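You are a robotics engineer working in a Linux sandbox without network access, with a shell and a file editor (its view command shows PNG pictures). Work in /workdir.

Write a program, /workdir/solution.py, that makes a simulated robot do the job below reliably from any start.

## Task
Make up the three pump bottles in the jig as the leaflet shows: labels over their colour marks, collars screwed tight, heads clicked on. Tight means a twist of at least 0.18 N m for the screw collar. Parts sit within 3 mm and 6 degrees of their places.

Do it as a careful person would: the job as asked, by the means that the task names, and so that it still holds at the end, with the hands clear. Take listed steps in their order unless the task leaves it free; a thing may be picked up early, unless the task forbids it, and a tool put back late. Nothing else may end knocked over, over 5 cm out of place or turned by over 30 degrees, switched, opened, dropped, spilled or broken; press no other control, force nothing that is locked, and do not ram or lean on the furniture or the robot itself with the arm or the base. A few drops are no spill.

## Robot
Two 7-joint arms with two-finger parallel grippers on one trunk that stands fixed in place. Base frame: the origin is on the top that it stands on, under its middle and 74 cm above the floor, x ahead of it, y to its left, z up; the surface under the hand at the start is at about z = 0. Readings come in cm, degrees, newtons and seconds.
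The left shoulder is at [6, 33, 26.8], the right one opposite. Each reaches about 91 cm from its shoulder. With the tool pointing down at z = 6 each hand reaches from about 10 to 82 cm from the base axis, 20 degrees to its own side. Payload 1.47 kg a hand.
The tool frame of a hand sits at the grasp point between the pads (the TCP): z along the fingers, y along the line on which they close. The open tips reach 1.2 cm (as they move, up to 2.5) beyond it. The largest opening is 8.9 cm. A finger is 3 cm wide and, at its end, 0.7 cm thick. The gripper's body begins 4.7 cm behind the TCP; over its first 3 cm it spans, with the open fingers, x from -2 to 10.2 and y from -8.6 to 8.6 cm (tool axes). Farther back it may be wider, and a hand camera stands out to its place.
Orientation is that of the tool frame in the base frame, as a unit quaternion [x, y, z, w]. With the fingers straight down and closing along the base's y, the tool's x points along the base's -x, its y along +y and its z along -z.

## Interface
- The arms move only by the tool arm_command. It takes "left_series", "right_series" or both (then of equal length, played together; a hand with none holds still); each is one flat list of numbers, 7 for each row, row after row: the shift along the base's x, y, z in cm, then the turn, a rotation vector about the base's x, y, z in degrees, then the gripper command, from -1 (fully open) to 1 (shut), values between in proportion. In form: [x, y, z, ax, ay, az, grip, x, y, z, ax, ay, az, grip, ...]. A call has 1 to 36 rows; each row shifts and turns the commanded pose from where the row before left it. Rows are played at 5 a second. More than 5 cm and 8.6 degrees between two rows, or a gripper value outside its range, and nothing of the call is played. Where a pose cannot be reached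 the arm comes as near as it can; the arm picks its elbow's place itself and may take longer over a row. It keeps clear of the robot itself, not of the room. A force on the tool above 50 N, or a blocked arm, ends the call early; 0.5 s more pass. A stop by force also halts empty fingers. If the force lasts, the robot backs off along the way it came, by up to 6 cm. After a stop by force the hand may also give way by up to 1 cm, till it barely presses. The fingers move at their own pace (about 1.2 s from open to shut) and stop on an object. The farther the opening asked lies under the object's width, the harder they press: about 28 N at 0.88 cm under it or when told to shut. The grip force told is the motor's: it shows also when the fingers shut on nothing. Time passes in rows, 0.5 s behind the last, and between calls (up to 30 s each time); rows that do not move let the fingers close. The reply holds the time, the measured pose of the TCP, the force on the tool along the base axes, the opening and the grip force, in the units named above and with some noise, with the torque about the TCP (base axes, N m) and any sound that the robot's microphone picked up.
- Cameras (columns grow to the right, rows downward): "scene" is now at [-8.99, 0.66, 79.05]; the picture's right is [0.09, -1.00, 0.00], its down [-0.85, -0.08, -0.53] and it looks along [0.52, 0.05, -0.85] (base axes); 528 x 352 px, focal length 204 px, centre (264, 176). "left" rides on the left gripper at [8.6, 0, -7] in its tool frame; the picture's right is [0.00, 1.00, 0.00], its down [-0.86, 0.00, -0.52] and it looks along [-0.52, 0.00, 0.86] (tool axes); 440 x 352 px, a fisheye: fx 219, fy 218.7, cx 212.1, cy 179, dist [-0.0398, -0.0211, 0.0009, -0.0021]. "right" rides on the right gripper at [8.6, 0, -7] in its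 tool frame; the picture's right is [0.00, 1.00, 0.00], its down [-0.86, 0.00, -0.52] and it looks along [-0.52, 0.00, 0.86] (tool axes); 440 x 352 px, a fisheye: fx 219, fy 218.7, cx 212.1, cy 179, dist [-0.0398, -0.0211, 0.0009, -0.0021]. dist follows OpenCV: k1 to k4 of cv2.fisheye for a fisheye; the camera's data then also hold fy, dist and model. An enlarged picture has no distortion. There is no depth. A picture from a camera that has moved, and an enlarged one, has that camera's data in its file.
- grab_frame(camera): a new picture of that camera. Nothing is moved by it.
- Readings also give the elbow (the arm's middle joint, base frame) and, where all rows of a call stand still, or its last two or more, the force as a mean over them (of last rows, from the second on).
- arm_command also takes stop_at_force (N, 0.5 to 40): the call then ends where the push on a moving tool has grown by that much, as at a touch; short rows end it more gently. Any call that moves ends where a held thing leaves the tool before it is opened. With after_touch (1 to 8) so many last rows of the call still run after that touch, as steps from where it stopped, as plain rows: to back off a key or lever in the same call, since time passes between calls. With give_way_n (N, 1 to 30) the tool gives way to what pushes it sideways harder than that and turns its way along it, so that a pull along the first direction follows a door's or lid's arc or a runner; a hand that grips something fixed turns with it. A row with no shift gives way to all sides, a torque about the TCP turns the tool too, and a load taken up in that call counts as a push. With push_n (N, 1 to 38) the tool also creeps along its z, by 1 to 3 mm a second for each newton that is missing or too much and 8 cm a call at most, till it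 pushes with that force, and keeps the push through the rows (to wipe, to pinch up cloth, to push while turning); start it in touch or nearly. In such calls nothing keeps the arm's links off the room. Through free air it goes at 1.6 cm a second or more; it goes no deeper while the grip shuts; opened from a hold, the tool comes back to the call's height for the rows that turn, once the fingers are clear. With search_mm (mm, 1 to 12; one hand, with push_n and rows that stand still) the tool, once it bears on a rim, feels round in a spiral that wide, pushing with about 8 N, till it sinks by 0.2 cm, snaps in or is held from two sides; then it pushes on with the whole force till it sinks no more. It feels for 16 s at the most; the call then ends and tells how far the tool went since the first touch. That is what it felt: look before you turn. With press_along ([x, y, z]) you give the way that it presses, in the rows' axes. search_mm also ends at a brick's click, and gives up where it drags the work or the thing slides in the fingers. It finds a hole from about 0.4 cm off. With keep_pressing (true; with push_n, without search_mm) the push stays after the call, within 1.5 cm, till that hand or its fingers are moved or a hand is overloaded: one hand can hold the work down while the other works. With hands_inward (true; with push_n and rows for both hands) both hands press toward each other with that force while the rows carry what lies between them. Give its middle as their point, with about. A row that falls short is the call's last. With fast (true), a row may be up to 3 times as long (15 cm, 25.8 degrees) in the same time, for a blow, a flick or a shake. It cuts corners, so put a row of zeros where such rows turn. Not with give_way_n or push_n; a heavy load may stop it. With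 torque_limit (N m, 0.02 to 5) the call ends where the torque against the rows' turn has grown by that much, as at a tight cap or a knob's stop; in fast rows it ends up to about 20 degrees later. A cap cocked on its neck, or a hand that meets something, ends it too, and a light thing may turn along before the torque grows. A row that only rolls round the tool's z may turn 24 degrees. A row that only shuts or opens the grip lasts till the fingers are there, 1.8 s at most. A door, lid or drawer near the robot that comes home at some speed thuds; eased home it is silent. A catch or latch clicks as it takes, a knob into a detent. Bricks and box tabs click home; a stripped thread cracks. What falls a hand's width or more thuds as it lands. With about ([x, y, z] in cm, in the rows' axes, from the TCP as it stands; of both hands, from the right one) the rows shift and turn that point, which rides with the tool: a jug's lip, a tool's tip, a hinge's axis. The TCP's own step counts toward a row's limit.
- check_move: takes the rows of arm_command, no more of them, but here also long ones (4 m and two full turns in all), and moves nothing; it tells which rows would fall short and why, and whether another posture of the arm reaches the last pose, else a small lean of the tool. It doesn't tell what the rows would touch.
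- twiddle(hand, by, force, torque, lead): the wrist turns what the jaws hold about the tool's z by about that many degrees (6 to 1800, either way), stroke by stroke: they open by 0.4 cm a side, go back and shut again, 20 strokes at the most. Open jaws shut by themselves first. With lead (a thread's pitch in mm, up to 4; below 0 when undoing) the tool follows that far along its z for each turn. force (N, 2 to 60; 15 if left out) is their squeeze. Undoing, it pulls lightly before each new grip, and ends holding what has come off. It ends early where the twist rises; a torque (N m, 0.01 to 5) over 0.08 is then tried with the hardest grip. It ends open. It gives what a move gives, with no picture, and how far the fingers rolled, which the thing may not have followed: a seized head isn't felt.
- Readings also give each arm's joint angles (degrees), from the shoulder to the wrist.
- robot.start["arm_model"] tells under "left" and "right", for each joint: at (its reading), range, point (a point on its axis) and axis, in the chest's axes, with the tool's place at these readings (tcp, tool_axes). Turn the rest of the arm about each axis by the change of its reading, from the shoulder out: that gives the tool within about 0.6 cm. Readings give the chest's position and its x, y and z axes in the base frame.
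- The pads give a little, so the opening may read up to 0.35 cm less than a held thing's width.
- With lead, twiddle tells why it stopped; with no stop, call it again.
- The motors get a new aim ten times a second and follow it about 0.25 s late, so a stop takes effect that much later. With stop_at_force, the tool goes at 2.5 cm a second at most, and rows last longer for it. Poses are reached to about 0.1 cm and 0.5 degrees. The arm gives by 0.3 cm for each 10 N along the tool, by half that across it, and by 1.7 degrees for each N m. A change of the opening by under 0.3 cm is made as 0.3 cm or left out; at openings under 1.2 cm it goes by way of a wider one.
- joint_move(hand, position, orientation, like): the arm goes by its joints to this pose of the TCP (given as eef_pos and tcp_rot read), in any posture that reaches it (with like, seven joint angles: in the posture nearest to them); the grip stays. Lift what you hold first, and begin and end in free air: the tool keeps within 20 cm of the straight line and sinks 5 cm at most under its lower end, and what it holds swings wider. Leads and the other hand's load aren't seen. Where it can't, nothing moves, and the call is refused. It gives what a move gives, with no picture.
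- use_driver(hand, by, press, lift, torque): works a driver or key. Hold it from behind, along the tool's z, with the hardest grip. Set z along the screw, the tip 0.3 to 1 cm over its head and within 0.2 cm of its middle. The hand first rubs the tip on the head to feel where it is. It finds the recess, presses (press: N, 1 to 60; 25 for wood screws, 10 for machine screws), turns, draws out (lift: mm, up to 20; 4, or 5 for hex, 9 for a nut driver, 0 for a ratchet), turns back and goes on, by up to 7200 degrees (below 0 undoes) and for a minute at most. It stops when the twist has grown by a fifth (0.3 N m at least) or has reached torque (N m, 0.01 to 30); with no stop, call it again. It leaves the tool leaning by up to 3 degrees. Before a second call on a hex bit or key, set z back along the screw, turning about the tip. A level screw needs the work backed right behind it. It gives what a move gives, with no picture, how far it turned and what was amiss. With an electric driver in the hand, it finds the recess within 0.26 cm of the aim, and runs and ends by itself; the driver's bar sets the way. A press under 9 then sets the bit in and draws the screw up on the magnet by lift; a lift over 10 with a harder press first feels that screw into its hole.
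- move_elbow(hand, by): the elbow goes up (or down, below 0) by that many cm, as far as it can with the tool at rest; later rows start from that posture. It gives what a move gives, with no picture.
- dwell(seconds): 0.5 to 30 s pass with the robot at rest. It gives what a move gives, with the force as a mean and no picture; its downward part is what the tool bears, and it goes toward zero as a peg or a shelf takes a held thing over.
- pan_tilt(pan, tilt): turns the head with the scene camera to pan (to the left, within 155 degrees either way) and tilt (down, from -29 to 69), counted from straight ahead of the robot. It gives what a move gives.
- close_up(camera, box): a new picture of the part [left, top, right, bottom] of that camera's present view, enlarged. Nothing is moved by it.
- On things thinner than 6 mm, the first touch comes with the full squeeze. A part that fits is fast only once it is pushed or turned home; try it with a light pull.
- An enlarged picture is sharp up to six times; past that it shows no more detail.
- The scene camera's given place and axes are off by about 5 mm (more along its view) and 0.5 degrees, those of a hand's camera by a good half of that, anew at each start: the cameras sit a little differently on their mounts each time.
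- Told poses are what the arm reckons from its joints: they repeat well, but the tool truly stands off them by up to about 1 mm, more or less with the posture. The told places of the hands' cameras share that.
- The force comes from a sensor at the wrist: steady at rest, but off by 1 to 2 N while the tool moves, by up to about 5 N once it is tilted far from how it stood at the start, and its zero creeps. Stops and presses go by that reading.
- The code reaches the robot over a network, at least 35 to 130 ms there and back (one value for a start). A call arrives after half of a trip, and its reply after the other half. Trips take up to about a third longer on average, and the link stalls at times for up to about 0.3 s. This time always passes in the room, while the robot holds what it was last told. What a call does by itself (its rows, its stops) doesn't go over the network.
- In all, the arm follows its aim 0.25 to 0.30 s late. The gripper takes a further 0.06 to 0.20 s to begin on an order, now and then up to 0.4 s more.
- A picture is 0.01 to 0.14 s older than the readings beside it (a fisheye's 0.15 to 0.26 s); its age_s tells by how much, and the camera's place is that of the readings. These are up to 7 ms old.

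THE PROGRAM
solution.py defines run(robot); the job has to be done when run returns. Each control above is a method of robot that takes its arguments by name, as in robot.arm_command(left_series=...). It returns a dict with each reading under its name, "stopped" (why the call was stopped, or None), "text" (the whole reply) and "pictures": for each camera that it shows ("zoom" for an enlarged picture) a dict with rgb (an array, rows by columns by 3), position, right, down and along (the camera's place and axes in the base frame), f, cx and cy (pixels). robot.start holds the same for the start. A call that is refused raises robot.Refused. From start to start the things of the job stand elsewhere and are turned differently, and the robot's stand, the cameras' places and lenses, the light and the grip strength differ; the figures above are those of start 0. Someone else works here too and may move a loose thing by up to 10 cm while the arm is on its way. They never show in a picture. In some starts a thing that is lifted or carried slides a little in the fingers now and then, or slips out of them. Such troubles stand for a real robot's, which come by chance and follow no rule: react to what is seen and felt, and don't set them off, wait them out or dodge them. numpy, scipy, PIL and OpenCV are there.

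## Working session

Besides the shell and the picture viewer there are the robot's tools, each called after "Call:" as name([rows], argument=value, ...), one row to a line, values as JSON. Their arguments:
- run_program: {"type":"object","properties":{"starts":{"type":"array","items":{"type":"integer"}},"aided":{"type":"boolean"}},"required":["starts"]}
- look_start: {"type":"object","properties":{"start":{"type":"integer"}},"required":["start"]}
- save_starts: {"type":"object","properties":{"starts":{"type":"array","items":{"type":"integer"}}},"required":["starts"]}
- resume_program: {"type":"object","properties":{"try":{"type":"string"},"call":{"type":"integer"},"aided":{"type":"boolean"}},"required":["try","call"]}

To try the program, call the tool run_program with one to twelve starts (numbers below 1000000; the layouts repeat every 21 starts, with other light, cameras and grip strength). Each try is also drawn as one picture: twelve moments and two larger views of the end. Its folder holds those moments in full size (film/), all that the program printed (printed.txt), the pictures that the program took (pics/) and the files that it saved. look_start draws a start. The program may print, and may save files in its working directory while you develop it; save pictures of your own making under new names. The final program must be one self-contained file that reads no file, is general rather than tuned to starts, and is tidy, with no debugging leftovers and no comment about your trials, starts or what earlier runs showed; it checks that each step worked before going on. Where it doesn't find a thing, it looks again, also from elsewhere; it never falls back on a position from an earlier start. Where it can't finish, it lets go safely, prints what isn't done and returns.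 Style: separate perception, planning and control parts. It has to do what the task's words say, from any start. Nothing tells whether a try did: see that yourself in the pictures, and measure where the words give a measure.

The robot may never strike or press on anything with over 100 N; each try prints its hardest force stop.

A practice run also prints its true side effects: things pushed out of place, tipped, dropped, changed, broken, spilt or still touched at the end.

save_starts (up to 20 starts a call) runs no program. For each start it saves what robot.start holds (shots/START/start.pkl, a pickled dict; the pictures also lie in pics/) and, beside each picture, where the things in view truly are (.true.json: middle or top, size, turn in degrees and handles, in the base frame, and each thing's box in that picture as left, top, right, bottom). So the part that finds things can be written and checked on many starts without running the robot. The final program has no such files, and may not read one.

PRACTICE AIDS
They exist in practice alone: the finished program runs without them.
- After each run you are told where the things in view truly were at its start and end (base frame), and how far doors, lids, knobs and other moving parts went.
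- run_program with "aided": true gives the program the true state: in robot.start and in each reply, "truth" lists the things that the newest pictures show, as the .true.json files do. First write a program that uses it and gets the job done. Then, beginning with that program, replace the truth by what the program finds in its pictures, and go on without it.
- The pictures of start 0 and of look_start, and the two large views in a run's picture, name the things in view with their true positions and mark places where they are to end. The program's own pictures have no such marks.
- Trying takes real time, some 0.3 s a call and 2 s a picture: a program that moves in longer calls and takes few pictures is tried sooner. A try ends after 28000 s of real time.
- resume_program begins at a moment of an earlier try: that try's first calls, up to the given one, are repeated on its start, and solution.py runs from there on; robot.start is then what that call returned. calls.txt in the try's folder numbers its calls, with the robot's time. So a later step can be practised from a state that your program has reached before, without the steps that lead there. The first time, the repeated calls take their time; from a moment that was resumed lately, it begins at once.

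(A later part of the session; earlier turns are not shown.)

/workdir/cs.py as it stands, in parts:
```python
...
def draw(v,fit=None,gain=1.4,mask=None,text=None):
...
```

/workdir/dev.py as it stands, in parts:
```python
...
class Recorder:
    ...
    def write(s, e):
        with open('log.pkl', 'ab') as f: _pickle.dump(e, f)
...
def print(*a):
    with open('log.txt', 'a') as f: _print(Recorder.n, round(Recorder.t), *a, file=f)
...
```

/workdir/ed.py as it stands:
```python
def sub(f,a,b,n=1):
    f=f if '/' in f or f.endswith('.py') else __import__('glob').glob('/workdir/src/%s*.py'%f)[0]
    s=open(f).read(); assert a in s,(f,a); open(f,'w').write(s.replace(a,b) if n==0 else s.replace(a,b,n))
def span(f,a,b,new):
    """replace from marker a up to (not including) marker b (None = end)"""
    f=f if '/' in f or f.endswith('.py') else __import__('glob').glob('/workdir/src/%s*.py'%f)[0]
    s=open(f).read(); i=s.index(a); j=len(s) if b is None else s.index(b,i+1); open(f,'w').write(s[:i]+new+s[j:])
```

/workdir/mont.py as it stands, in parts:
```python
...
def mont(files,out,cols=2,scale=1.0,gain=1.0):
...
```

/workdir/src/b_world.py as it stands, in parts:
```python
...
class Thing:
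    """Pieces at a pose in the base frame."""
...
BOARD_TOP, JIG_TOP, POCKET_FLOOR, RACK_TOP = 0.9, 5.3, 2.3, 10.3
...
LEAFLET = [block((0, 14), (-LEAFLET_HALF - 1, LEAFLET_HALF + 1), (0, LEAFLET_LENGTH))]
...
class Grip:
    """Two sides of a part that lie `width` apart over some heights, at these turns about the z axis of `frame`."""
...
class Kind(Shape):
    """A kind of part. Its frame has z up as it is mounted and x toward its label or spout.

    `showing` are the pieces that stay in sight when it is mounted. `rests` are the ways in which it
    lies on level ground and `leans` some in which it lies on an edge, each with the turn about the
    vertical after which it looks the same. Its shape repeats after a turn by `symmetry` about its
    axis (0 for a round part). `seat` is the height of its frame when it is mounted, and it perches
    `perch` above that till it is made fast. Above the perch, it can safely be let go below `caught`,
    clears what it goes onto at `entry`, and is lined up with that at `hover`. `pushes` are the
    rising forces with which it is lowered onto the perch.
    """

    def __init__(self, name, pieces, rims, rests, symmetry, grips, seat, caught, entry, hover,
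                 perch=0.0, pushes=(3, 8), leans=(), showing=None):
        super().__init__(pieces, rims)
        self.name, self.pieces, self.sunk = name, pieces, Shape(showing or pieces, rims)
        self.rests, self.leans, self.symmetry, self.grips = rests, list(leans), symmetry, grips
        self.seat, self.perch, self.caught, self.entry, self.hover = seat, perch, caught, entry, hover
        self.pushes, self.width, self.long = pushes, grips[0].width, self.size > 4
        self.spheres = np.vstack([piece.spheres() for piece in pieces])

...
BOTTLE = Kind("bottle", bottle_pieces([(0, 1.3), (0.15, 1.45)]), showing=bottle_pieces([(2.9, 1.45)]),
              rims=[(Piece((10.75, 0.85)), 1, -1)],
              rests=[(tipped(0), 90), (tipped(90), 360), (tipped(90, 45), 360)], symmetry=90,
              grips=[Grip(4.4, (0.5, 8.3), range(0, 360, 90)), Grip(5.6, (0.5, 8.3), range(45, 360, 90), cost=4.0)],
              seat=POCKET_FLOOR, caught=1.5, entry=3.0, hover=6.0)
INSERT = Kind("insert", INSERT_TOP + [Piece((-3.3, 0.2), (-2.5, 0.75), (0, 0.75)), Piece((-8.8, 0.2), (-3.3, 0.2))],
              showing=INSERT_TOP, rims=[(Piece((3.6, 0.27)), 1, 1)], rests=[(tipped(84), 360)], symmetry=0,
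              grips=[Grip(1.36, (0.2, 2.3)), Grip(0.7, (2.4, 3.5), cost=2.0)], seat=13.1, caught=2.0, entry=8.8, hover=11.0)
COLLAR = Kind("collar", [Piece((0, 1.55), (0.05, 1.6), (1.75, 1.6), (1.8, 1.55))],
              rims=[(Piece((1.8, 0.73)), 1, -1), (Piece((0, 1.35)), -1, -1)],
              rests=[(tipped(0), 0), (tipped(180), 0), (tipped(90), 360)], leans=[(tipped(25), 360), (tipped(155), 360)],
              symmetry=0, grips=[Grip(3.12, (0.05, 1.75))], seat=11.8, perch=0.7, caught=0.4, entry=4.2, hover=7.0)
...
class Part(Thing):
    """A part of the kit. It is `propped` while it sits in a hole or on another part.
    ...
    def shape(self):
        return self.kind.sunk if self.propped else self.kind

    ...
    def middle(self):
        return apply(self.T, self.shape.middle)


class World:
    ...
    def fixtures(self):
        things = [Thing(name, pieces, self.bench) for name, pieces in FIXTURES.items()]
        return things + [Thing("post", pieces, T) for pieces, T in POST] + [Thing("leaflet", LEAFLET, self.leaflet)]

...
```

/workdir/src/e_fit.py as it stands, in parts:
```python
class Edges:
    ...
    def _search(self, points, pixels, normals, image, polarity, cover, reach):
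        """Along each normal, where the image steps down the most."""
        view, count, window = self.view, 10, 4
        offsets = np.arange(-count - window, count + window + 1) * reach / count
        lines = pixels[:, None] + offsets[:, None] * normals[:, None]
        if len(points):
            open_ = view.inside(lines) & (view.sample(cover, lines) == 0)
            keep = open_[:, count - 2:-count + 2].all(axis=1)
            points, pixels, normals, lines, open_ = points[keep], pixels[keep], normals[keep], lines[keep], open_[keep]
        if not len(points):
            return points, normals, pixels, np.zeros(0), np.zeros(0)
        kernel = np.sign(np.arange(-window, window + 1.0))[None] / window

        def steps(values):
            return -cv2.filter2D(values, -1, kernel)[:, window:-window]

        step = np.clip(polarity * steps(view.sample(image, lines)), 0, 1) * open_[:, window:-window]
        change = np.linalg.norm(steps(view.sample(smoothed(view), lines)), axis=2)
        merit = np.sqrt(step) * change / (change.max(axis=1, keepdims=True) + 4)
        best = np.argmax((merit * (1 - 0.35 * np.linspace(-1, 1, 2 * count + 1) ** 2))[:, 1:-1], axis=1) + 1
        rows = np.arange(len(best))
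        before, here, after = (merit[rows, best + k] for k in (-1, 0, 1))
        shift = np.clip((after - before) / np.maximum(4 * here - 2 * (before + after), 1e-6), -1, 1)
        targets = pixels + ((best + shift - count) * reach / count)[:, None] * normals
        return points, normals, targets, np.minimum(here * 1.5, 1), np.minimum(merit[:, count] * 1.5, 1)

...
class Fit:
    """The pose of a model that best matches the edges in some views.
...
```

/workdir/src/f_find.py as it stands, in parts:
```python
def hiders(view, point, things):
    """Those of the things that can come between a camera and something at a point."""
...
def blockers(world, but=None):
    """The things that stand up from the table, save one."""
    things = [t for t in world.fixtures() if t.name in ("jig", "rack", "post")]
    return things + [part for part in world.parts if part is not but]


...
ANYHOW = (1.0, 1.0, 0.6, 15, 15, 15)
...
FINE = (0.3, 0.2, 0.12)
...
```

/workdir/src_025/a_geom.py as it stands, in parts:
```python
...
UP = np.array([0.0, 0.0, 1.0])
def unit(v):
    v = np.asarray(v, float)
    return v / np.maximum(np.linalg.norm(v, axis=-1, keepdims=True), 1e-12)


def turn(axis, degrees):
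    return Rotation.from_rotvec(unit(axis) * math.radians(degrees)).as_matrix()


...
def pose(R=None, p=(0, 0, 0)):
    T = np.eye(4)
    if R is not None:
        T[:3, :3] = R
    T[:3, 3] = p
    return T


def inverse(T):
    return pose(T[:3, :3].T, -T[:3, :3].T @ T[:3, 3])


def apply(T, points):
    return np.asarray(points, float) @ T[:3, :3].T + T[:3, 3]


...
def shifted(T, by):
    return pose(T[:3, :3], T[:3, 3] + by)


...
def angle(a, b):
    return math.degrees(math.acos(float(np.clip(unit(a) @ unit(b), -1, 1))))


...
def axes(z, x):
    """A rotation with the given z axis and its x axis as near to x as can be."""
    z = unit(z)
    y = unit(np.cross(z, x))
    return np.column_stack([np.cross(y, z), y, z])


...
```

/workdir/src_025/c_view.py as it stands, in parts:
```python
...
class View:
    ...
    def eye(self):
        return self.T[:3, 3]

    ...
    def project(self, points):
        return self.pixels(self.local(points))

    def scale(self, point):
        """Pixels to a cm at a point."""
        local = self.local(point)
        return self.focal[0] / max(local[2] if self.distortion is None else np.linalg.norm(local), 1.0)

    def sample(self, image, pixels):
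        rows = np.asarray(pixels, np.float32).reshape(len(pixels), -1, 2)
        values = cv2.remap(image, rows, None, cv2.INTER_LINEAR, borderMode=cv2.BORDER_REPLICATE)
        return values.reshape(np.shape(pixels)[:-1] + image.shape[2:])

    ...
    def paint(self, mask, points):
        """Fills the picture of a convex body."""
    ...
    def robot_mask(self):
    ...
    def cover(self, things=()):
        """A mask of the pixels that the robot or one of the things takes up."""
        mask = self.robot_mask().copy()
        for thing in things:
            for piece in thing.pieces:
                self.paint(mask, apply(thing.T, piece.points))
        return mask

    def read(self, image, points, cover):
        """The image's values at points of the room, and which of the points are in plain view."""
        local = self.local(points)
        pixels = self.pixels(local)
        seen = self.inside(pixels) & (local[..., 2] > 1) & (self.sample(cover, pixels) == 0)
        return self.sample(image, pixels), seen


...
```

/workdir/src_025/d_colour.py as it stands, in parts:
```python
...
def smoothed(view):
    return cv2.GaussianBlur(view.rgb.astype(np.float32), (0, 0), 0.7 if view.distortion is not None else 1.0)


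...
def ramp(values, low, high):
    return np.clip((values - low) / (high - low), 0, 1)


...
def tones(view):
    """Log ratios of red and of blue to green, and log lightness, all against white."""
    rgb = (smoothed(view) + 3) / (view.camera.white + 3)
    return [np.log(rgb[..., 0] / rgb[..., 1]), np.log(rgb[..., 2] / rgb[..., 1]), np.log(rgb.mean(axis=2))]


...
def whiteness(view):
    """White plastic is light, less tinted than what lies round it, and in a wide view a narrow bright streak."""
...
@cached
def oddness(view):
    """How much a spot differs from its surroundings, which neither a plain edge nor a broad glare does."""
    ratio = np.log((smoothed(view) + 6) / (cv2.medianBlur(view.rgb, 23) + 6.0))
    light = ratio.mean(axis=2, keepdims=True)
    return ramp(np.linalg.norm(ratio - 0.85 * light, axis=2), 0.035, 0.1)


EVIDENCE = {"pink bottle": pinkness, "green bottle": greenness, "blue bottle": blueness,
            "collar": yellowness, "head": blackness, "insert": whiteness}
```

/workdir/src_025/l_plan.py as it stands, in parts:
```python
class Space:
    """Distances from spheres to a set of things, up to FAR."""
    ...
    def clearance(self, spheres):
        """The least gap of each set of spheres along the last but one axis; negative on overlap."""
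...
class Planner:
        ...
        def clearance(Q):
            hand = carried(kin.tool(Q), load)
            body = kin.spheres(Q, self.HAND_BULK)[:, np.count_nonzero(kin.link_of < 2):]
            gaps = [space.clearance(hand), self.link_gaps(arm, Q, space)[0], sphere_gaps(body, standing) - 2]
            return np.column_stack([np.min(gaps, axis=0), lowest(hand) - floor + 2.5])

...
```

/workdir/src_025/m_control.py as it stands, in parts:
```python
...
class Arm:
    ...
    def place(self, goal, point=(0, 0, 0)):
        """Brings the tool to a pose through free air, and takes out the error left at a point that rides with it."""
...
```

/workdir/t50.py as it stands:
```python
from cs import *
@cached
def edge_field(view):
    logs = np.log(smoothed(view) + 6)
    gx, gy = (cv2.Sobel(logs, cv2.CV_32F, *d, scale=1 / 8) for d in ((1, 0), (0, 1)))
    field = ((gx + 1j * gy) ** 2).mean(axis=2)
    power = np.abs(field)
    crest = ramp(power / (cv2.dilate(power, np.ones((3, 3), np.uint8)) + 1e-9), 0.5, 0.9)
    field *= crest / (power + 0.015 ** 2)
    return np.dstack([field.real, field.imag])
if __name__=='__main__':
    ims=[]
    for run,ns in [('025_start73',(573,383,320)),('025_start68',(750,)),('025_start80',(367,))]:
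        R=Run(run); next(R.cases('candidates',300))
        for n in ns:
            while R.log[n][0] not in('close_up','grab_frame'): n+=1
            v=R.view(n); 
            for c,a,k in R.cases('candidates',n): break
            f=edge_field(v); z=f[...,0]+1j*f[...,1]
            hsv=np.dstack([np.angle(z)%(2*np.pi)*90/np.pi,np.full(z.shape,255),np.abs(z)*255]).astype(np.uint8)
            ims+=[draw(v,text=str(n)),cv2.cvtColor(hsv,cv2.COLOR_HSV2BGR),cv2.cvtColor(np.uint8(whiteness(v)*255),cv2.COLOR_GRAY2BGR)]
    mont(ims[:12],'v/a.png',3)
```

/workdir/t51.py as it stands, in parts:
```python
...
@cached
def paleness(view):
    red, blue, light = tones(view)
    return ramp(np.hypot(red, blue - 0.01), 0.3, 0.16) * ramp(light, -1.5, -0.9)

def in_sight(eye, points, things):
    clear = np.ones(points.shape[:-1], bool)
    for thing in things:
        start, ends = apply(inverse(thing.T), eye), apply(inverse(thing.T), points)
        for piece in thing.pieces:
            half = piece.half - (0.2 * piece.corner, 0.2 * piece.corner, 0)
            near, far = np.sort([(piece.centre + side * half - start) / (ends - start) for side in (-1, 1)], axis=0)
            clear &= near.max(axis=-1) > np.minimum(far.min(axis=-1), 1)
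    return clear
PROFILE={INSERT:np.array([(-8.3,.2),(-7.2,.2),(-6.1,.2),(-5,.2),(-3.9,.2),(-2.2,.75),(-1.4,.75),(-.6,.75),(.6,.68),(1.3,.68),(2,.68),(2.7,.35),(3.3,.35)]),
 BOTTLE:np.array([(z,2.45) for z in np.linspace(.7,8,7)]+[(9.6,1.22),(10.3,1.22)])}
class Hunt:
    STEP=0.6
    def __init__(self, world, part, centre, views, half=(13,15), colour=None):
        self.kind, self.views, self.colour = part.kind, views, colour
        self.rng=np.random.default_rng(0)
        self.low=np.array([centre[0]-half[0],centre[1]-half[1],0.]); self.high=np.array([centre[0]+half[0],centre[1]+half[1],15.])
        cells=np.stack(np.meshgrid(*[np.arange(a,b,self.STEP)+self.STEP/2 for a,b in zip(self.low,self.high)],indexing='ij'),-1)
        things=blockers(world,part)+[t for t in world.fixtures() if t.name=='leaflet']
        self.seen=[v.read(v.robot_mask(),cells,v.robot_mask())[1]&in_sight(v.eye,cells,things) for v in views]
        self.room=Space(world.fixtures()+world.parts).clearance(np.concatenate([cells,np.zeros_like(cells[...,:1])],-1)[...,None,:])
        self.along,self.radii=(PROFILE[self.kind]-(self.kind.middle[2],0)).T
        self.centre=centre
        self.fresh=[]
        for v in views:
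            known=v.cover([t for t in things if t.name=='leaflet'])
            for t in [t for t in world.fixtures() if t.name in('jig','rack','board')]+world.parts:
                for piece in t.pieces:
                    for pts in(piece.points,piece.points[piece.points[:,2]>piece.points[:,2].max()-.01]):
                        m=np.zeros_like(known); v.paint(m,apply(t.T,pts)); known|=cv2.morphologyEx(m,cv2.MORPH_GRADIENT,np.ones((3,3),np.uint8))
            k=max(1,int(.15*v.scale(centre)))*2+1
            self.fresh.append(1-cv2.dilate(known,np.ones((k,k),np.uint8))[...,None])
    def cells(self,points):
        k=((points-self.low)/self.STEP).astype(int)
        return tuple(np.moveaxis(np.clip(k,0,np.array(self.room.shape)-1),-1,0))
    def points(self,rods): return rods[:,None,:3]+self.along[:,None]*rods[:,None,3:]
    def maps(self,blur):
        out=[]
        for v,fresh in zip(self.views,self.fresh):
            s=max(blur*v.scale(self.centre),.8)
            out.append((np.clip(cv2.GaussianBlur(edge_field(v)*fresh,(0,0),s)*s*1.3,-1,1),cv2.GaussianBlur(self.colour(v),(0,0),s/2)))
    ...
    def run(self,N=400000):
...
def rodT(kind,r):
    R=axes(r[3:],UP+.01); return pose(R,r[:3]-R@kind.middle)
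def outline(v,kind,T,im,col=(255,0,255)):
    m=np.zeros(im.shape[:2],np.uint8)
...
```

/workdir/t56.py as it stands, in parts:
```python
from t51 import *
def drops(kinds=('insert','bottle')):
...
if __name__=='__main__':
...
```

View /workdir/v/a.png

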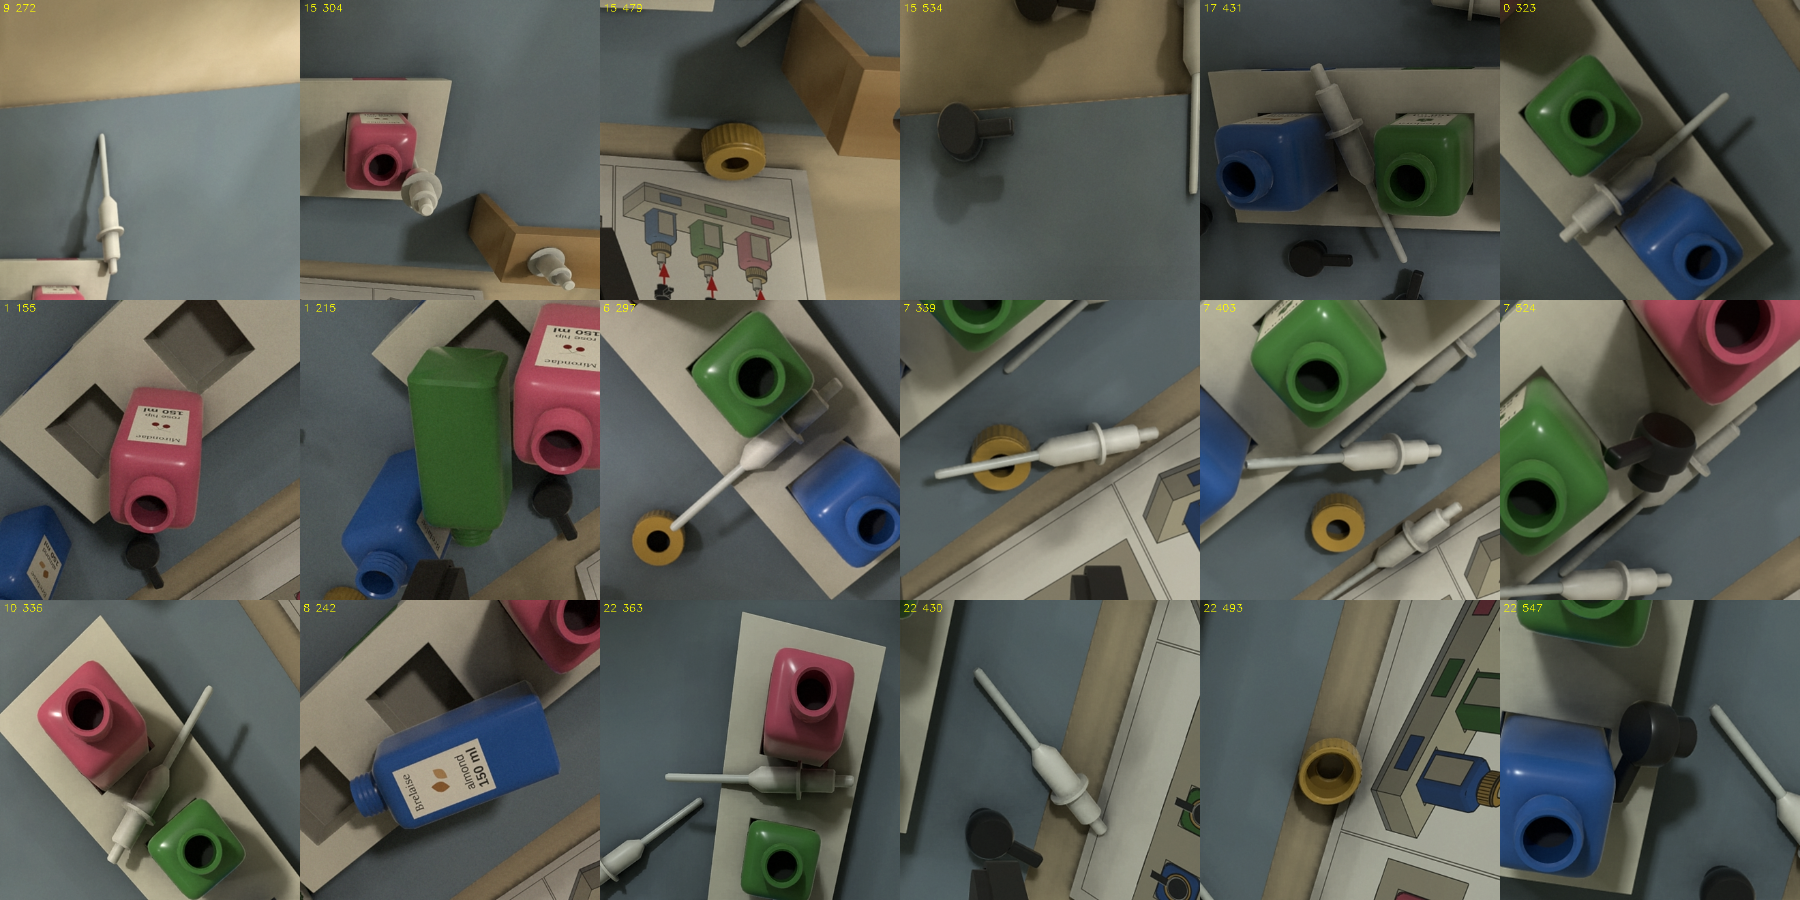

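```bash
cd /workdir; cat > t57.py <<'E'
from t56 import *
par=int(sys.argv[1])
for n,(s,c,W,part,views,X,t,earlier) in enumerate(drops(('insert',))):
    if n%2!=par: continue
    vs=views[1::3][:4]; t0=time.process_time()
    h=Hunt(W,part,W.bench[:3,3]+(1,0,3),vs,(13,18),paleness); out=h.run()
    print(s,c,apply(inverse(W.bench),X),t['tilt'],'%.0fs'%(time.process_time()-t0),' '.join('%.2f%s'%(sc,'(OK %.1f)'%math.dist(r[:3],X) if math.dist(r[:3],X)<1.5 else '(e)' if any(math.dist(r[:3],e)<3 for e in earlier) else '~' if math.dist(r[:3],X)<6 else '') for sc,r in out),flush=True)
E
(python3 t57.py 0 > o1.txt 2>&1 & python3 t57.py 1 > o2.txt 2>&1; wait); cat o1.txt o2.txt
```

```text
9 272 [-8.96 12.49  3.78] 64 6s 0.25(OK 0.2) 0.16(OK 1.5) 0.16(OK 1.4) 0.15~ 0.14
9 385 [ 10.98 -14.47   1.68] 88 6s 0.28(e) 0.21 0.20 0.19~ 0.19(e)
15 359 [ 2.67 19.93  1.8 ] 84 5s 0.21 0.21 0.19 0.19 0.19
17 318 [-7.62  4.27  1.78] 84 6s 0.35(OK 0.1) 0.20(OK 1.4) 0.19(OK 1.4)
17 431 [ 0.86 -4.34  6.08] 82 5s 0.33(e) 0.19(e)
0 379 [-0.17 24.62  1.82] 84 6s 0.21(e) 0.19 0.18 0.18 0.17
1 328 [14.54  2.64  0.91] 84 6s 0.19(OK 0.1) 0.14 0.12 0.12(OK 1.3) 0.12
6 355 [-9.35  1.93  1.8 ] 84 6s 0.38(OK 0.1) 0.21(OK 1.1) 0.21 0.18~ 0.17~
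7 278 [6.   2.09 1.8 ] 84 6s 0.24(OK 0.3) 0.19(OK 1.3) 0.18 0.18~ 0.18
7 403 [ 6.29 -3.32  4.3 ] 120 6s 0.29 0.23 0.20 0.19(e) 0.18
10 336 [1.32 4.58 6.02] 82 6s 0.15(OK 0.6) 0.14 0.14 0.14 0.14
18 339 [-13.79  -3.54   1.71] 82 6s 0.35(OK 0.1) 0.22~ 0.18(OK 1.4) 0.18~ 0.18
22 304 [-10.61  -1.43   1.8 ] 84 7s 0.34(OK 0.2) 0.25(OK 1.4)
22 430 [11.61 -9.28  1.7 ] 91 6s 0.33(e) 0.25(e) 0.23(OK 0.2) 0.22(e)
9 330 [ 1.94 14.81  1.78] 84 6s 0.27(e) 0.22(OK 0.2) 0.20 0.16(e) 0.16(e)
15 304 [ 0.98 11.03 11.5 ] 4 6s 0.22 0.21 0.20 0.19 0.19
15 413 [-17.52  11.32   1.6 ] 81 6s 0.26~ 0.22 0.21 0.21 0.21
17 376 [ 4.11 20.05  1.78] 84 6s 0.33(e) 0.21(e)
0 323 [ 1.19 -4.47  6.02] 82 7s 0.17 0.17 0.17 0.16 0.16
0 432 [6.47 6.44 1.82] 84 6s 0.27(OK 0.2) 0.20(e) 0.19 0.19 0.18
6 297 [-2.65 -3.58  6.  ] 81 7s 0.21(OK 0.2) 0.15 0.14 0.14 0.14
6 410 [ 7.55 -4.78  1.8 ] 84 6s 0.36(e) 0.35(OK 0.1)
7 339 [11.08 -4.92  2.7 ] 104 6s 0.25(e) 0.23(OK 0.2) 0.18 0.17(e) 0.16
10 278 [ 2.49 23.67  1.82] 84 7s 0.16 0.16 0.15 0.14 0.13
10 393 [ 6.66 15.06  1.82] 84 6s 0.26(OK 0.2) 0.16 0.15 0.15 0.14
8 308 [ 9.31 -4.93  1.81] 84 6s 0.29(OK 0.2) 0.18(OK 1.3)
22 363 [-2.12  4.69  6.  ] 81 6s 0.32(e) 0.25(e) 0.21(e)
```

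```bash
cd /workdir; cat > t58.py <<'E'
from t56 import *
want=[tuple(map(int,a.split(':'))) for a in sys.argv[1:]]; ims=[]
for s,c,W,part,views,X,t,earlier in drops(('insert',)):
    if (s,c) not in want: continue
    vs=views[1::3][:4]
    h=Hunt(W,part,W.bench[:3,3]+(1,0,3),vs,(13,18),paleness); out=h.run()
    for v,fresh in list(zip(vs,h.fresh))[:3]:
        im=draw(v,gain=1.1)
        for (sc,r),col in zip(out[::-1],[(255,255,0)]*(len(out)-1)+[(255,0,255)]): outline(v,INSERT,rodT(INSERT,r),im,col)
        ims.append(im)
    f=edge_field(v)*fresh; z=f[...,0]+1j*f[...,1]
    ims.append(cv2.cvtColor(np.dstack([np.angle(z)%(2*np.pi)*90/np.pi,paleness(v)*255,np.abs(z)*255]).astype(np.uint8),cv2.COLOR_HSV2BGR))
mont(ims,'v/a.png',4)
E
python3 t58.py 0:323 15:304 7:403
```

```text
(no output)
```

View /workdir/v/a.png

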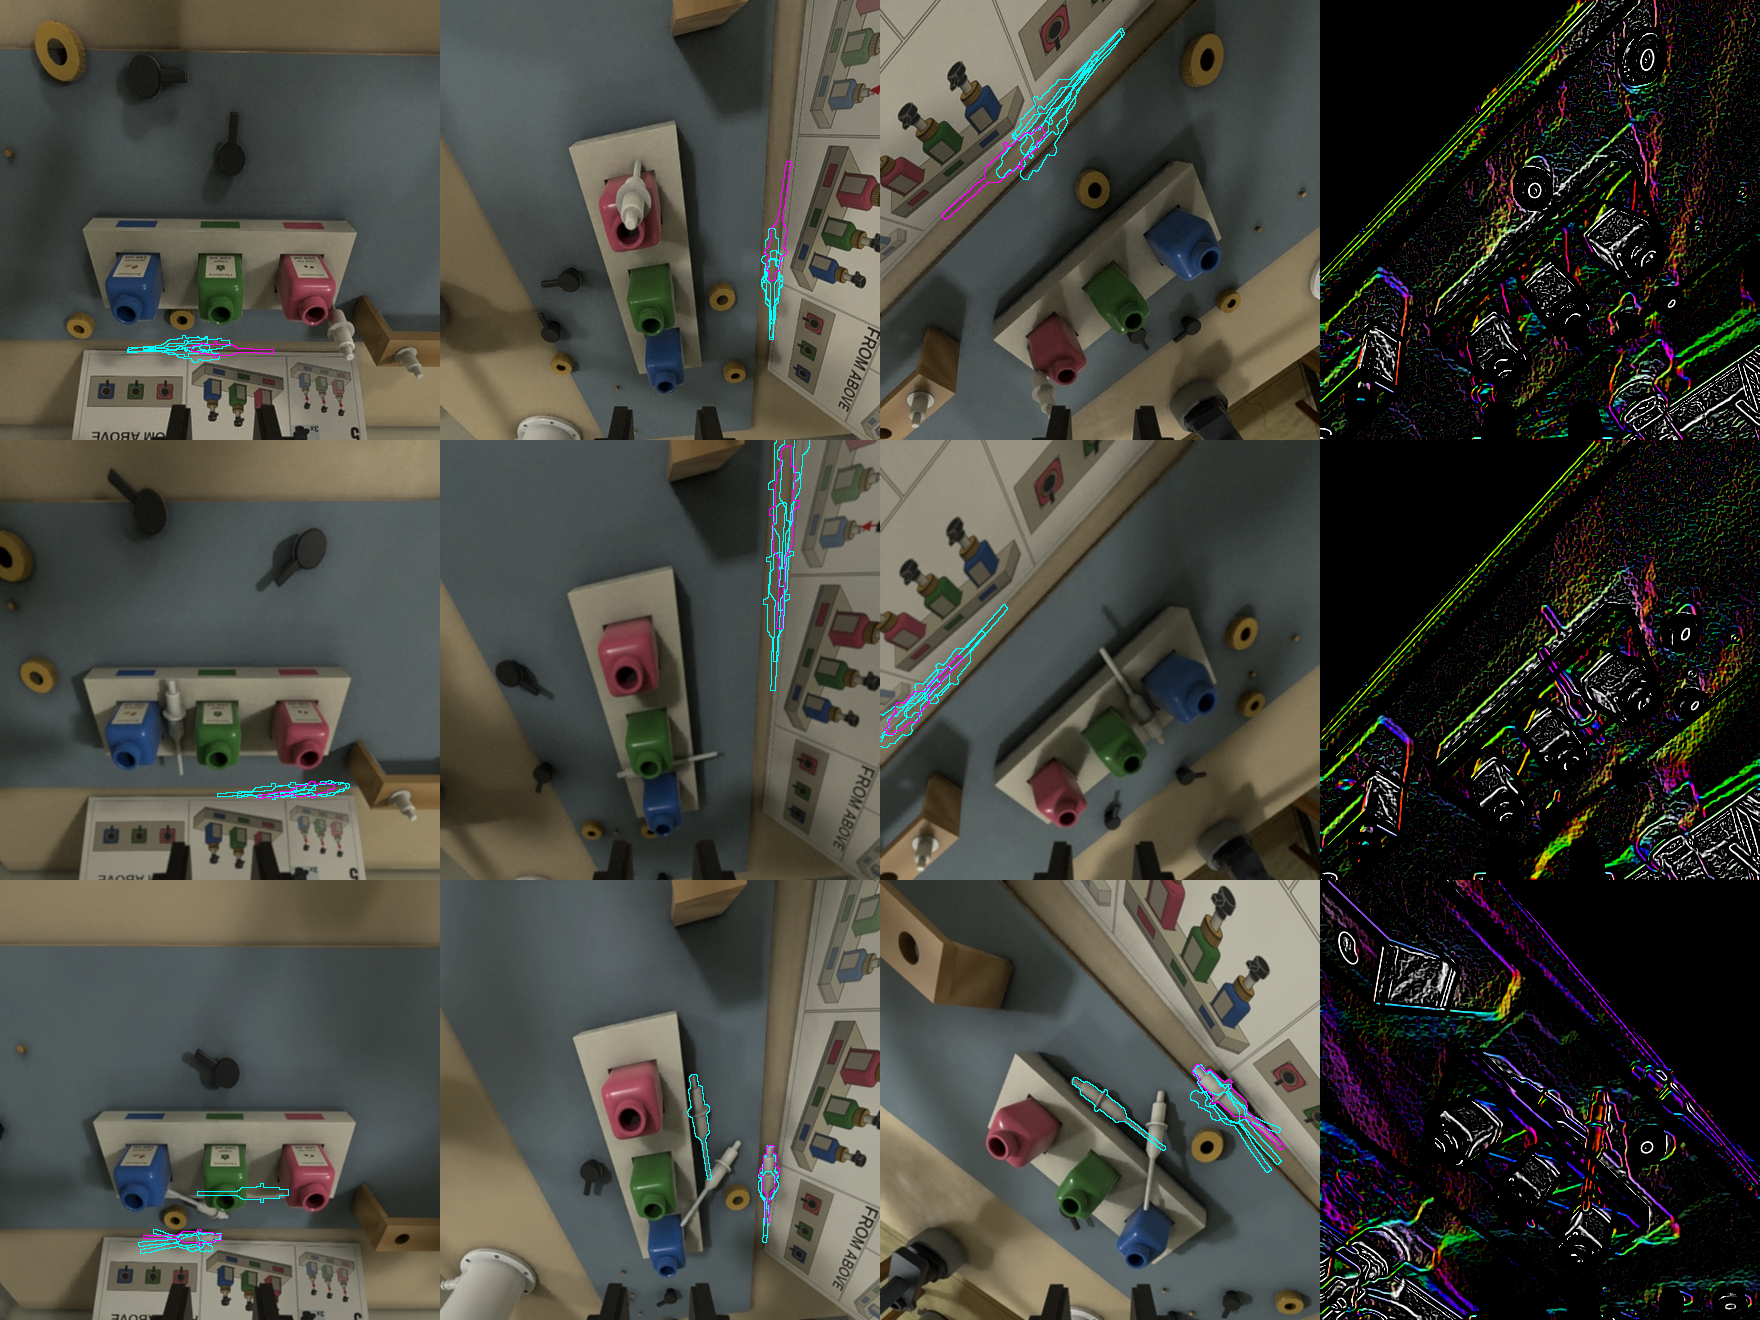

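```bash
cd /workdir; python3 - <<'E'
from ed import *
sub('d_','''@cached
def oddness(view):''','''@cached
def paleness(view):
    """White plastic also where it lies in the tinted shade of other things."""
    red, blue, light = tones(view)
    return ramp(np.hypot(red, blue - 0.01), 0.24, 0.12) * ramp(light, -1.6, -1.0)


@cached
def pale_contrast(view):
    """Images of which one steps down from white plastic to anything else, be it white too."""
    light = tones(view)[2]
    return np.dstack([whiteness(view), *(paleness(view) * ramp(sign * light, *span) * 3
                                         for sign, span in ((1, (-1.5, 0.5)), (-1, (-0.5, 1.5))))])


@cached
def edge_field(view):
    """A vector for each pixel on an edge: up to 1 long, and at twice the angle of the edge's normal."""
    logs = np.log(smoothed(view) + 6)
    right, down = (cv2.Sobel(logs, cv2.CV_32F, *way, scale=1 / 8) for way in ((1, 0), (0, 1)))
    field = ((right + 1j * down) ** 2).mean(axis=2)
    power = np.abs(field)
    field *= ramp(power / (cv2.dilate(power, np.ones((3, 3), np.uint8)) + 1e-9), 0.5, 0.9) / (power + 0.015 ** 2)
    return np.dstack([field.real, field.imag])


@cached
def oddness(view):''')
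sub('e_','''        step = np.clip(polarity * steps(view.sample(image, lines)), 0, 1) * open_[:, window:-window]
''','''        step = np.clip(np.atleast_3d(polarity * steps(view.sample(image, lines))).max(axis=2), 0, 1) * open_[:, window:-window]
''')
sub('d_','''"insert": whiteness}
''','''"insert": whiteness}


def outline_evidence(part):
    """What makes the image that steps down across a part's outline."""
    return pale_contrast if part.kind is INSERT and not part.propped else EVIDENCE[part.name]
''')
open('src/g_hunt.py','w').write('''

def in_sight(eye, points, things):
    """Which points no thing hides from an eye."""
    clear = np.ones(points.shape[:-1], bool)
    for thing in things:
        start, ends = (apply(inverse(thing.T), p) for p in (eye, points))
        for piece in thing.pieces:
            half = piece.half - np.array([0.2, 0.2, 0]) * piece.corner
            a, b = ((piece.centre + side * half - start) / (ends - start) for side in (-1, 1))
            clear &= np.minimum(a, b).max(axis=-1) > np.minimum(np.maximum(a, b).min(axis=-1), 1)
    return clear


def known_edges(world, view, width):
    """A mask of the leaflet and of the edges of the other known things."""
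    known = view.cover([Thing("leaflet", LEAFLET, shifted(world.leaflet, (-0.8, 0, 0)))])
    for thing in [t for t in world.fixtures() if t.name in ("jig", "rack", "board")] + world.parts:
        for piece in thing.pieces:
            for points in (piece.points, piece.points[piece.points[:, 2] == piece.points[:, 2].max()]):
                mask = np.zeros_like(known)
                view.paint(mask, apply(thing.T, points))
                known |= cv2.morphologyEx(mask, cv2.MORPH_GRADIENT, np.ones((3, 3), np.uint8))
    return cv2.dilate(known, np.ones((width, width), np.uint8))


class RodSearch:
    """Finds a long part that lies or leans anyhow near a place, by its two flanks and its colour.

    A rod is the part's middle and the direction of its axis. Random rods climb to where they
    match the pictures, which get sharper from stage to stage while the rods get fewer.
    """

    CELL, HALF = 0.6, np.array([15.0, 19.0, 8.0])
    STAGES = ((0.5, 4000, 8), (0.3, 800, 20), (0.15, 200, 30), (0.07, 40, 30))

    def __init__(self, world, part, place, views):
        self.part, self.views, self.place = part, views, place
        self.along, self.radii = (part.kind.flanks - (part.kind.middle[2], 0)).T
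        self.low = np.append(place[:2] - self.HALF[:2], -self.CELL)
        counts = (2 * self.HALF / self.CELL).astype(int)
        cells = self.low + (np.moveaxis(np.indices(counts), 0, -1) + 0.5) * self.CELL
        things = blockers(world, part) + [thing for thing in world.fixtures() if thing.name == "leaflet"]
        self.seen = [view.read(view.robot_mask(), cells, view.robot_mask())[1] & in_sight(view.eye, cells, things)
                     for view in views]
        self.room = Space(world.fixtures() + world.parts).clearance(np.pad(cells, [(0, 0)] * 3 + [(0, 1)])[..., None, :])
        self.fields = [edge_field(view) * (1 - known_edges(world, view, 3))[..., None] for view in views]
        self.random = np.random.default_rng(len(views))

    def poses(self, count=6):
        rods = np.hstack([self.low + self.random.random((500000, 3)) * self.HALF * (2, 2, 1.5),
                          unit(self.random.normal(size=(500000, 3)) * (1, 1, 0.6))])
        rods = rods[np.abs(np.concatenate([self._gaps(some) for some in np.array_split(rods, 20)]) - 0.2) < 1]
        for blur, kept, rounds in self.STAGES:
            maps = self._maps(blur)
            scores = np.concatenate([self._scores(some, maps) for some in np.array_split(rods, len(rods) // 20000 + 1)])
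            best = self._distinct(rods, scores)[:kept]
            rods, scores = rods[best], scores[best]
            for _ in range(rounds):
                tried = self._jiggled(rods, blur)
                tried_scores = self._scores(tried, maps)
                better = tried_scores > scores
                rods[better], scores[better] = tried[better], tried_scores[better]
        best = self._distinct(rods, scores)[:count]
        self.top = scores[best]  # DEV
        turns = [axes(rod[3:], UP + 0.01) for rod in rods[best]]
        return [pose(R, rod[:3] - R @ self.part.kind.middle) for R, rod in zip(turns, rods[best])]

    @staticmethod
    def _distinct(rods, scores):
        """The best rod of each neighbourhood, the best first."""
        order = np.argsort(-scores)[:20000]
        return order[np.sort(np.unique(np.floor(rods[order] * (0.4, 0.4, 0.4, 2, 2, 2)), axis=0, return_index=True)[1])]

    def _jiggled(self, rods, blur):
        random, count = self.random, (len(rods), 1)
        rods = rods + random.normal(size=rods.shape) * random.uniform(0.3, 1.5, count) * blur * np.repeat((0.8, 0.2), 3)
        slides = random.normal(size=count) * random.choice((0, 0.4, 2), count)
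        return np.hstack([rods[:, :3] + slides * rods[:, 3:], unit(rods[:, 3:]) * random.choice((1, 1, 1, 1, -1), count)])

    def _points(self, rods):
        points = rods[:, None, :3] + self.along[:, None] * rods[:, None, 3:]
        cells = np.clip(((points - self.low) / self.CELL).astype(int), 0, np.array(self.room.shape) - 1)
        return points, tuple(np.moveaxis(cells, -1, 0))

    def _gaps(self, rods):
        return (self.room[self._points(rods)[1]] - self.radii).min(axis=1)

    def _maps(self, blur):
        colour = paleness if self.part.kind is INSERT else EVIDENCE[self.part.name]
        sizes = [max(blur * view.scale(self.place), 0.8) for view in self.views]
        return [(np.clip(cv2.GaussianBlur(field, (0, 0), size) * size * 1.3, -1, 1), cv2.GaussianBlur(colour(view), (0, 0), size))
                for view, field, size in zip(self.views, self.fields, sizes)]

    def _scores(self, rods, maps):
        points, cells = self._points(rods)
        total, weight = 0, 0.2 * len(self.views) * len(self.along)
        for view, seen, (field, colour) in zip(self.views, self.seen, maps):
            side = unit(np.cross(rods[:, 3:], rods[:, :3] - view.eye))[:, None] * self.radii[:, None]
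            a, b = view.project(points + side), view.project(points - side)
            right, down = unit((a + b)[:, -1] - (a + b)[:, 0]).T
            normal = np.column_stack([down ** 2 - right ** 2, -2 * right * down])[:, None]
            flanks = [(view.sample(field, pixels) * normal).sum(axis=2) for pixels in (a, b)]
            edges = np.maximum(np.mean(flanks, axis=0) + np.min(flanks, axis=0), -0.2) / 2
            inside = view.sample(colour, (a + b) / 2)
            merit = edges * (0.3 + 0.7 * inside) + inside * (self.part.kind is BOTTLE)
            total, weight = total + (merit * seen[cells]).sum(axis=1), weight + seen[cells].sum(axis=1)
        gaps = self._gaps(rods)
        return total / weight - 0.2 * np.maximum(0, -gaps - 0.6) - 0.1 * np.maximum(0, gaps - 1)
''')
sub('b_',"perch=0.0, pushes=(3, 8), leans=(), showing=None):","perch=0.0, pushes=(3, 8), leans=(), showing=None, flanks=()):")
sub('b_',"self.pushes, self.width, self.long = pushes, grips[0].width, self.size > 4","self.pushes, self.width, self.flanks, self.long = pushes, grips[0].width, np.array(flanks), bool(flanks)")
sub('b_',"    rising forces with which it is lowered onto the perch.\n","    rising forces with which it is lowered onto the perch. `flanks` are some heights and radii along\n    the straight sides of a long part.\n")
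sub('b_',"seat=POCKET_FLOOR, caught=1.5, entry=3.0, hover=6.0)","flanks=[(z, 2.45) for z in np.linspace(0.5, 8, 8)] + [(9.6, 1.22), (10.4, 1.22)],\n              seat=POCKET_FLOOR, caught=1.5, entry=3.0, hover=6.0)")
sub('b_',"Grip(0.7, (2.4, 3.5), cost=2.0)], seat=13.1,","""Grip(0.7, (2.4, 3.5), cost=2.0)],
              flanks=[(z, radius) for radius, heights in ((0.2, (-8.3, -7.2, -6.1, -5, -3.9)), (0.75, (-2.2, -1.4, -0.6)),
                                                          (0.68, (0.6, 1.3, 2)), (0.35, (2.7, 3.3))) for z in heights],
              seat=13.1,""")
E
cat > t57.py <<'E'
from t56 import *
exec(open('/workdir/src/g_hunt.py').read())
par=int(sys.argv[1])
for n,(s,c,W,part,views,X,t,earlier) in enumerate(drops(sys.argv[2].split(','))):
    b=apply(inverse(W.bench),X)
    if n%2!=par or abs(b[1])>16 or abs(b[0])>13: continue
    vs=[views[k] for k in(1,7,13,4,10)][:int(sys.argv[3])]; t0=time.process_time(); part=Part(part.kind,pose(),part.colour); kind=part.kind
    h=RodSearch(W,part,W.bench[:3,3]+(1,0,3),vs); Ts=h.poses(); row=[]
    for sc,T in zip(h.top,Ts):
        m=apply(T,kind.middle); covers=[v.cover(hiders(v,m,blockers(W))) for v in vs]
        f=max((Fit(kind,T@pose(turn(UP,r)),vs,outline_evidence(part),ANYHOW,(0.6,*FINE),covers) for r in((0,30,60) if kind is BOTTLE else (0,))),key=lambda f:f.score); m=apply(f.T,kind.middle); d=math.dist(m,X)
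        row.append('%.2f/%.2f%s'%(sc,f.score,'(OK %.1f)'%d if d<1.5 else '(e)' if any(math.dist(m,e)<3 for e in earlier) else '~' if d<6 else ''))
    print(s,c,b.round(),t['tilt'],'%.0fs'%(time.process_time()-t0),*row,flush=True)
E
sed -i '/^@cached$/,/^    return np.dstack/d' t50.py; sed -i '/^@cached$/,/^    return ramp/d' t51.py
(python3 t57.py 0 insert,bottle 5 > o1.txt 2>&1 & python3 t57.py 1 insert,bottle 5 > o2.txt 2>&1; wait); cat o1.txt o2.txt
```

```text
9 272 [-9. 12.  4.] 64 8s 0.22/0.61(OK 0.1) 0.20/0.61(OK 0.1) 0.20/0.41~ 0.20/0.40~ 0.17/0.34 0.16/0.63(OK 0.1)
9 385 [ 11. -14.   2.] 88 8s 0.21/0.21 0.19/0.60(e) 0.18/0.29~ 0.18/0.28~ 0.18/0.36 0.18/0.38
17 318 [-8.  4.  2.] 84 7s 0.34/0.85(OK 0.1) 0.17/0.84(OK 0.1) 0.17/0.39(OK 0.4) 0.17/0.31~ 0.16/0.31~ 0.16/0.27~
17 431 [ 1. -4.  6.] 82 6s 0.32/0.82(e) 0.22/0.82(e) 0.20/0.83(e) 0.19/0.68(OK 0.1) 0.19/0.82(e) 0.16/0.39(e)
1 155 [ 2. -5. 11.] 0 6s 0.89/0.36(OK 1.4) 0.88/0.73(OK 0.1) 0.86/0.22(OK 0.8) 0.86/0.19(OK 0.6) 0.85/0.51(OK 0.1) 0.85/0.21(OK 1.3)
1 271 [-12.   2.   3.] 90 6s 1.00/0.60(OK 0.1) 0.99/0.60(OK 0.1) 0.95/0.60(OK 0.1) 0.93/0.22(OK 0.6) 0.92/0.30(OK 0.8) 0.92/0.31(OK 0.9)
6 297 [-3. -4.  6.] 81 8s 0.16/0.37 0.15/0.73(OK 0.1) 0.14/0.33 0.14/0.26 0.13/0.66(OK 0.3) 0.13/0.32
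6 410 [ 8. -5.  2.] 84 6s 0.33/0.76(e) 0.33/0.82(OK 0.1) 0.28/0.82(OK 0.1) 0.25/0.76(e) 0.25/0.76(e) 0.22/0.82(OK 0.1)
7 339 [11. -5.  3.] 104 8s 0.21/0.63(e) 0.20/0.77(OK 0.1) 0.19/0.63(e) 0.19/0.76(OK 0.1) 0.17/0.63(e) 0.17/0.63(e)
10 393 [ 7. 15.  2.] 84 7s 0.22/0.74(OK 0.1) 0.16/0.74(OK 0.1) 0.15/0.34 0.15/0.74(OK 0.1) 0.15/0.29 0.14/0.60(e)
18 281 [-11.  -9.   3.] 90 6s 0.82/0.08~ 0.80/0.08~ 0.77/0.08~ 0.77/0.10~ 0.76/0.14~ 0.76/0.09~
8 308 [ 9. -5.  2.] 84 7s 0.28/0.73(OK 0.1) 0.20/0.73(OK 0.1) 0.19/0.73(OK 0.1) 0.18/0.73(OK 0.1) 0.17/0.73(OK 0.1) 0.17/0.72(OK 0.1)
22 363 [-2.  5.  6.] 81 7s 0.30/0.83(e) 0.22/0.82(e) 0.20/0.35(e) 0.19/0.35 0.18/0.76(OK 0.2) 0.17/0.82(e)
9 330 [ 2. 15.  2.] 84 8s 0.23/0.61(e) 0.21/0.38 0.20/0.38 0.19/0.61(e) 0.17/0.66(OK 0.1) 0.16/0.20
15 304 [ 1. 11. 11.] 4 8s 0.15/0.27 0.14/0.28 0.14/0.22 0.14/0.27 0.13/0.23 0.13/0.26
0 323 [ 1. -4.  6.] 82 7s 0.19/0.58(OK 0.1) 0.17/0.06 0.16/0.57(OK 0.1) 0.15/0.56(OK 0.1) 0.14/0.08 0.14/0.36(OK 1.2)
0 432 [6. 6. 2.] 84 7s 0.24/0.69(OK 0.2) 0.20/0.69(OK 0.2) 0.19/0.56(e) 0.18/0.06 0.17/0.69(OK 0.2) 0.17/0.52(e)
1 215 [  2. -13.   8.] 90 6s 0.90/0.22~ 0.90/0.23(OK 0.7) 0.89/0.15~ 0.89/0.19~ 0.89/0.14~ 0.88/0.17~
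6 355 [-9.  2.  2.] 84 7s 0.36/0.76(OK 0.0) 0.28/0.76(OK 0.0) 0.22/0.76(OK 0.0) 0.16/0.76(OK 0.0) 0.16/0.76(OK 0.0) 0.15/0.34
7 278 [6. 2. 2.] 84 7s 0.20/0.65(OK 0.1) 0.19/0.63(OK 0.1) 0.18/0.63(OK 0.1) 0.16/0.63(OK 0.1) 0.13/0.32~ 0.13/0.34
7 403 [ 6. -3.  4.] 120 7s 0.19/0.76(OK 0.2) 0.18/0.61(e) 0.18/0.74(OK 0.2) 0.16/0.32 0.16/0.62(e) 0.15/0.76(OK 0.2)
10 336 [1. 5. 6.] 82 8s 0.16/0.63(OK 0.1) 0.16/0.30 0.14/0.25 0.13/0.33 0.13/0.35 0.13/0.26
8 242 [ 3. -1.  8.] 90 6s 0.71/0.11~ 0.70/0.18~ 0.70/0.06~ 0.70/0.10~ 0.70/0.17~ 0.70/0.18~
22 304 [-11.  -1.   2.] 84 8s 0.32/0.82(OK 0.2) 0.25/0.82(OK 0.2) 0.19/0.34~ 0.19/0.34~ 0.16/0.55 0.14/0.40(OK 1.3)
22 430 [12. -9.  2.] 91 7s 0.30/0.81(e) 0.23/0.82(e) 0.22/0.82(e) 0.22/0.82(e) 0.19/0.36(e) 0.18/0.34(e)
```

```bash
cd /workdir; python3 - <<'E'
from ed import *
sub('g_','''            inside = view.sample(colour, (a + b) / 2)
            merit = edges * (0.3 + 0.7 * inside) + inside * (self.part.kind is BOTTLE)
''','''            if self.part.kind is BOTTLE:
                across = [view.sample(colour, a + share * (b - a)) for share in (0.15, 0.5, 0.85, -0.25, 1.25)]
                merit = edges + (np.mean(across[:3], axis=0) + np.max(across[:3], axis=0) - np.mean(across[3:], axis=0)) / 2
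            else:
                merit = edges * (0.3 + 0.7 * view.sample(colour, (a + b) / 2))
''')
sub('t57.py',"(0.6,*FINE)","(1.6,0.8,0.5,*FINE) if kind is BOTTLE else (0.6,*FINE)")
sub('t57.py',"for r in((0,30,60)","for r in((0,22,45,67)")
sub('t57.py'," or abs(b[1])>16 or abs(b[0])>13"," or abs(b[1])>18 or abs(b[0])>13")
E
(python3 t57.py 0 bottle 5 > o1.txt 2>&1 & python3 t57.py 1 bottle 5 > o2.txt 2>&1; wait); cat o1.txt o2.txt
```

```text
1 155 [ 2. -5. 11.] 0 7s 0.84/0.73(OK 0.1) 0.81/0.73(OK 0.1) 0.81/0.64~ 0.78/0.73(OK 0.1) 0.74/0.64~ 0.72/0.64~
1 271 [-12.   2.   3.] 90 7s 0.94/0.60(OK 0.1) 0.92/0.60(OK 0.1) 0.88/0.60(OK 0.1) 0.82/0.60(OK 0.1) 0.81/0.32(OK 0.4) 0.81/0.60(OK 0.1)
18 281 [-11.  -9.   3.] 90 7s 0.86/0.50(OK 0.3) 0.84/0.50(OK 0.3) 0.75/0.50(OK 0.3) 0.73/0.49(OK 0.3) 0.73/0.50(OK 0.3) 0.69/0.36~
8 242 [ 3. -1.  8.] 90 7s 0.80/0.51(OK 0.0) 0.80/0.52(OK 0.0) 0.77/0.52(OK 0.0) 0.72/0.38~ 0.70/0.52(OK 0.1) 0.68/0.38~
1 215 [  2. -13.   8.] 90 7s 0.88/0.57(OK 0.2) 0.85/0.57(OK 0.2) 0.85/0.57(OK 0.2) 0.82/0.27(OK 0.3) 0.82/0.31(OK 0.5) 0.77/0.57(OK 0.2)
8 188 [  3. -18.   3.] 90 7s 0.84/0.55(OK 0.1) 0.82/0.28(OK 0.4) 0.82/0.55(OK 0.1) 0.80/0.54(OK 0.1) 0.80/0.55(OK 0.1) 0.79/0.54(OK 0.1)
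```

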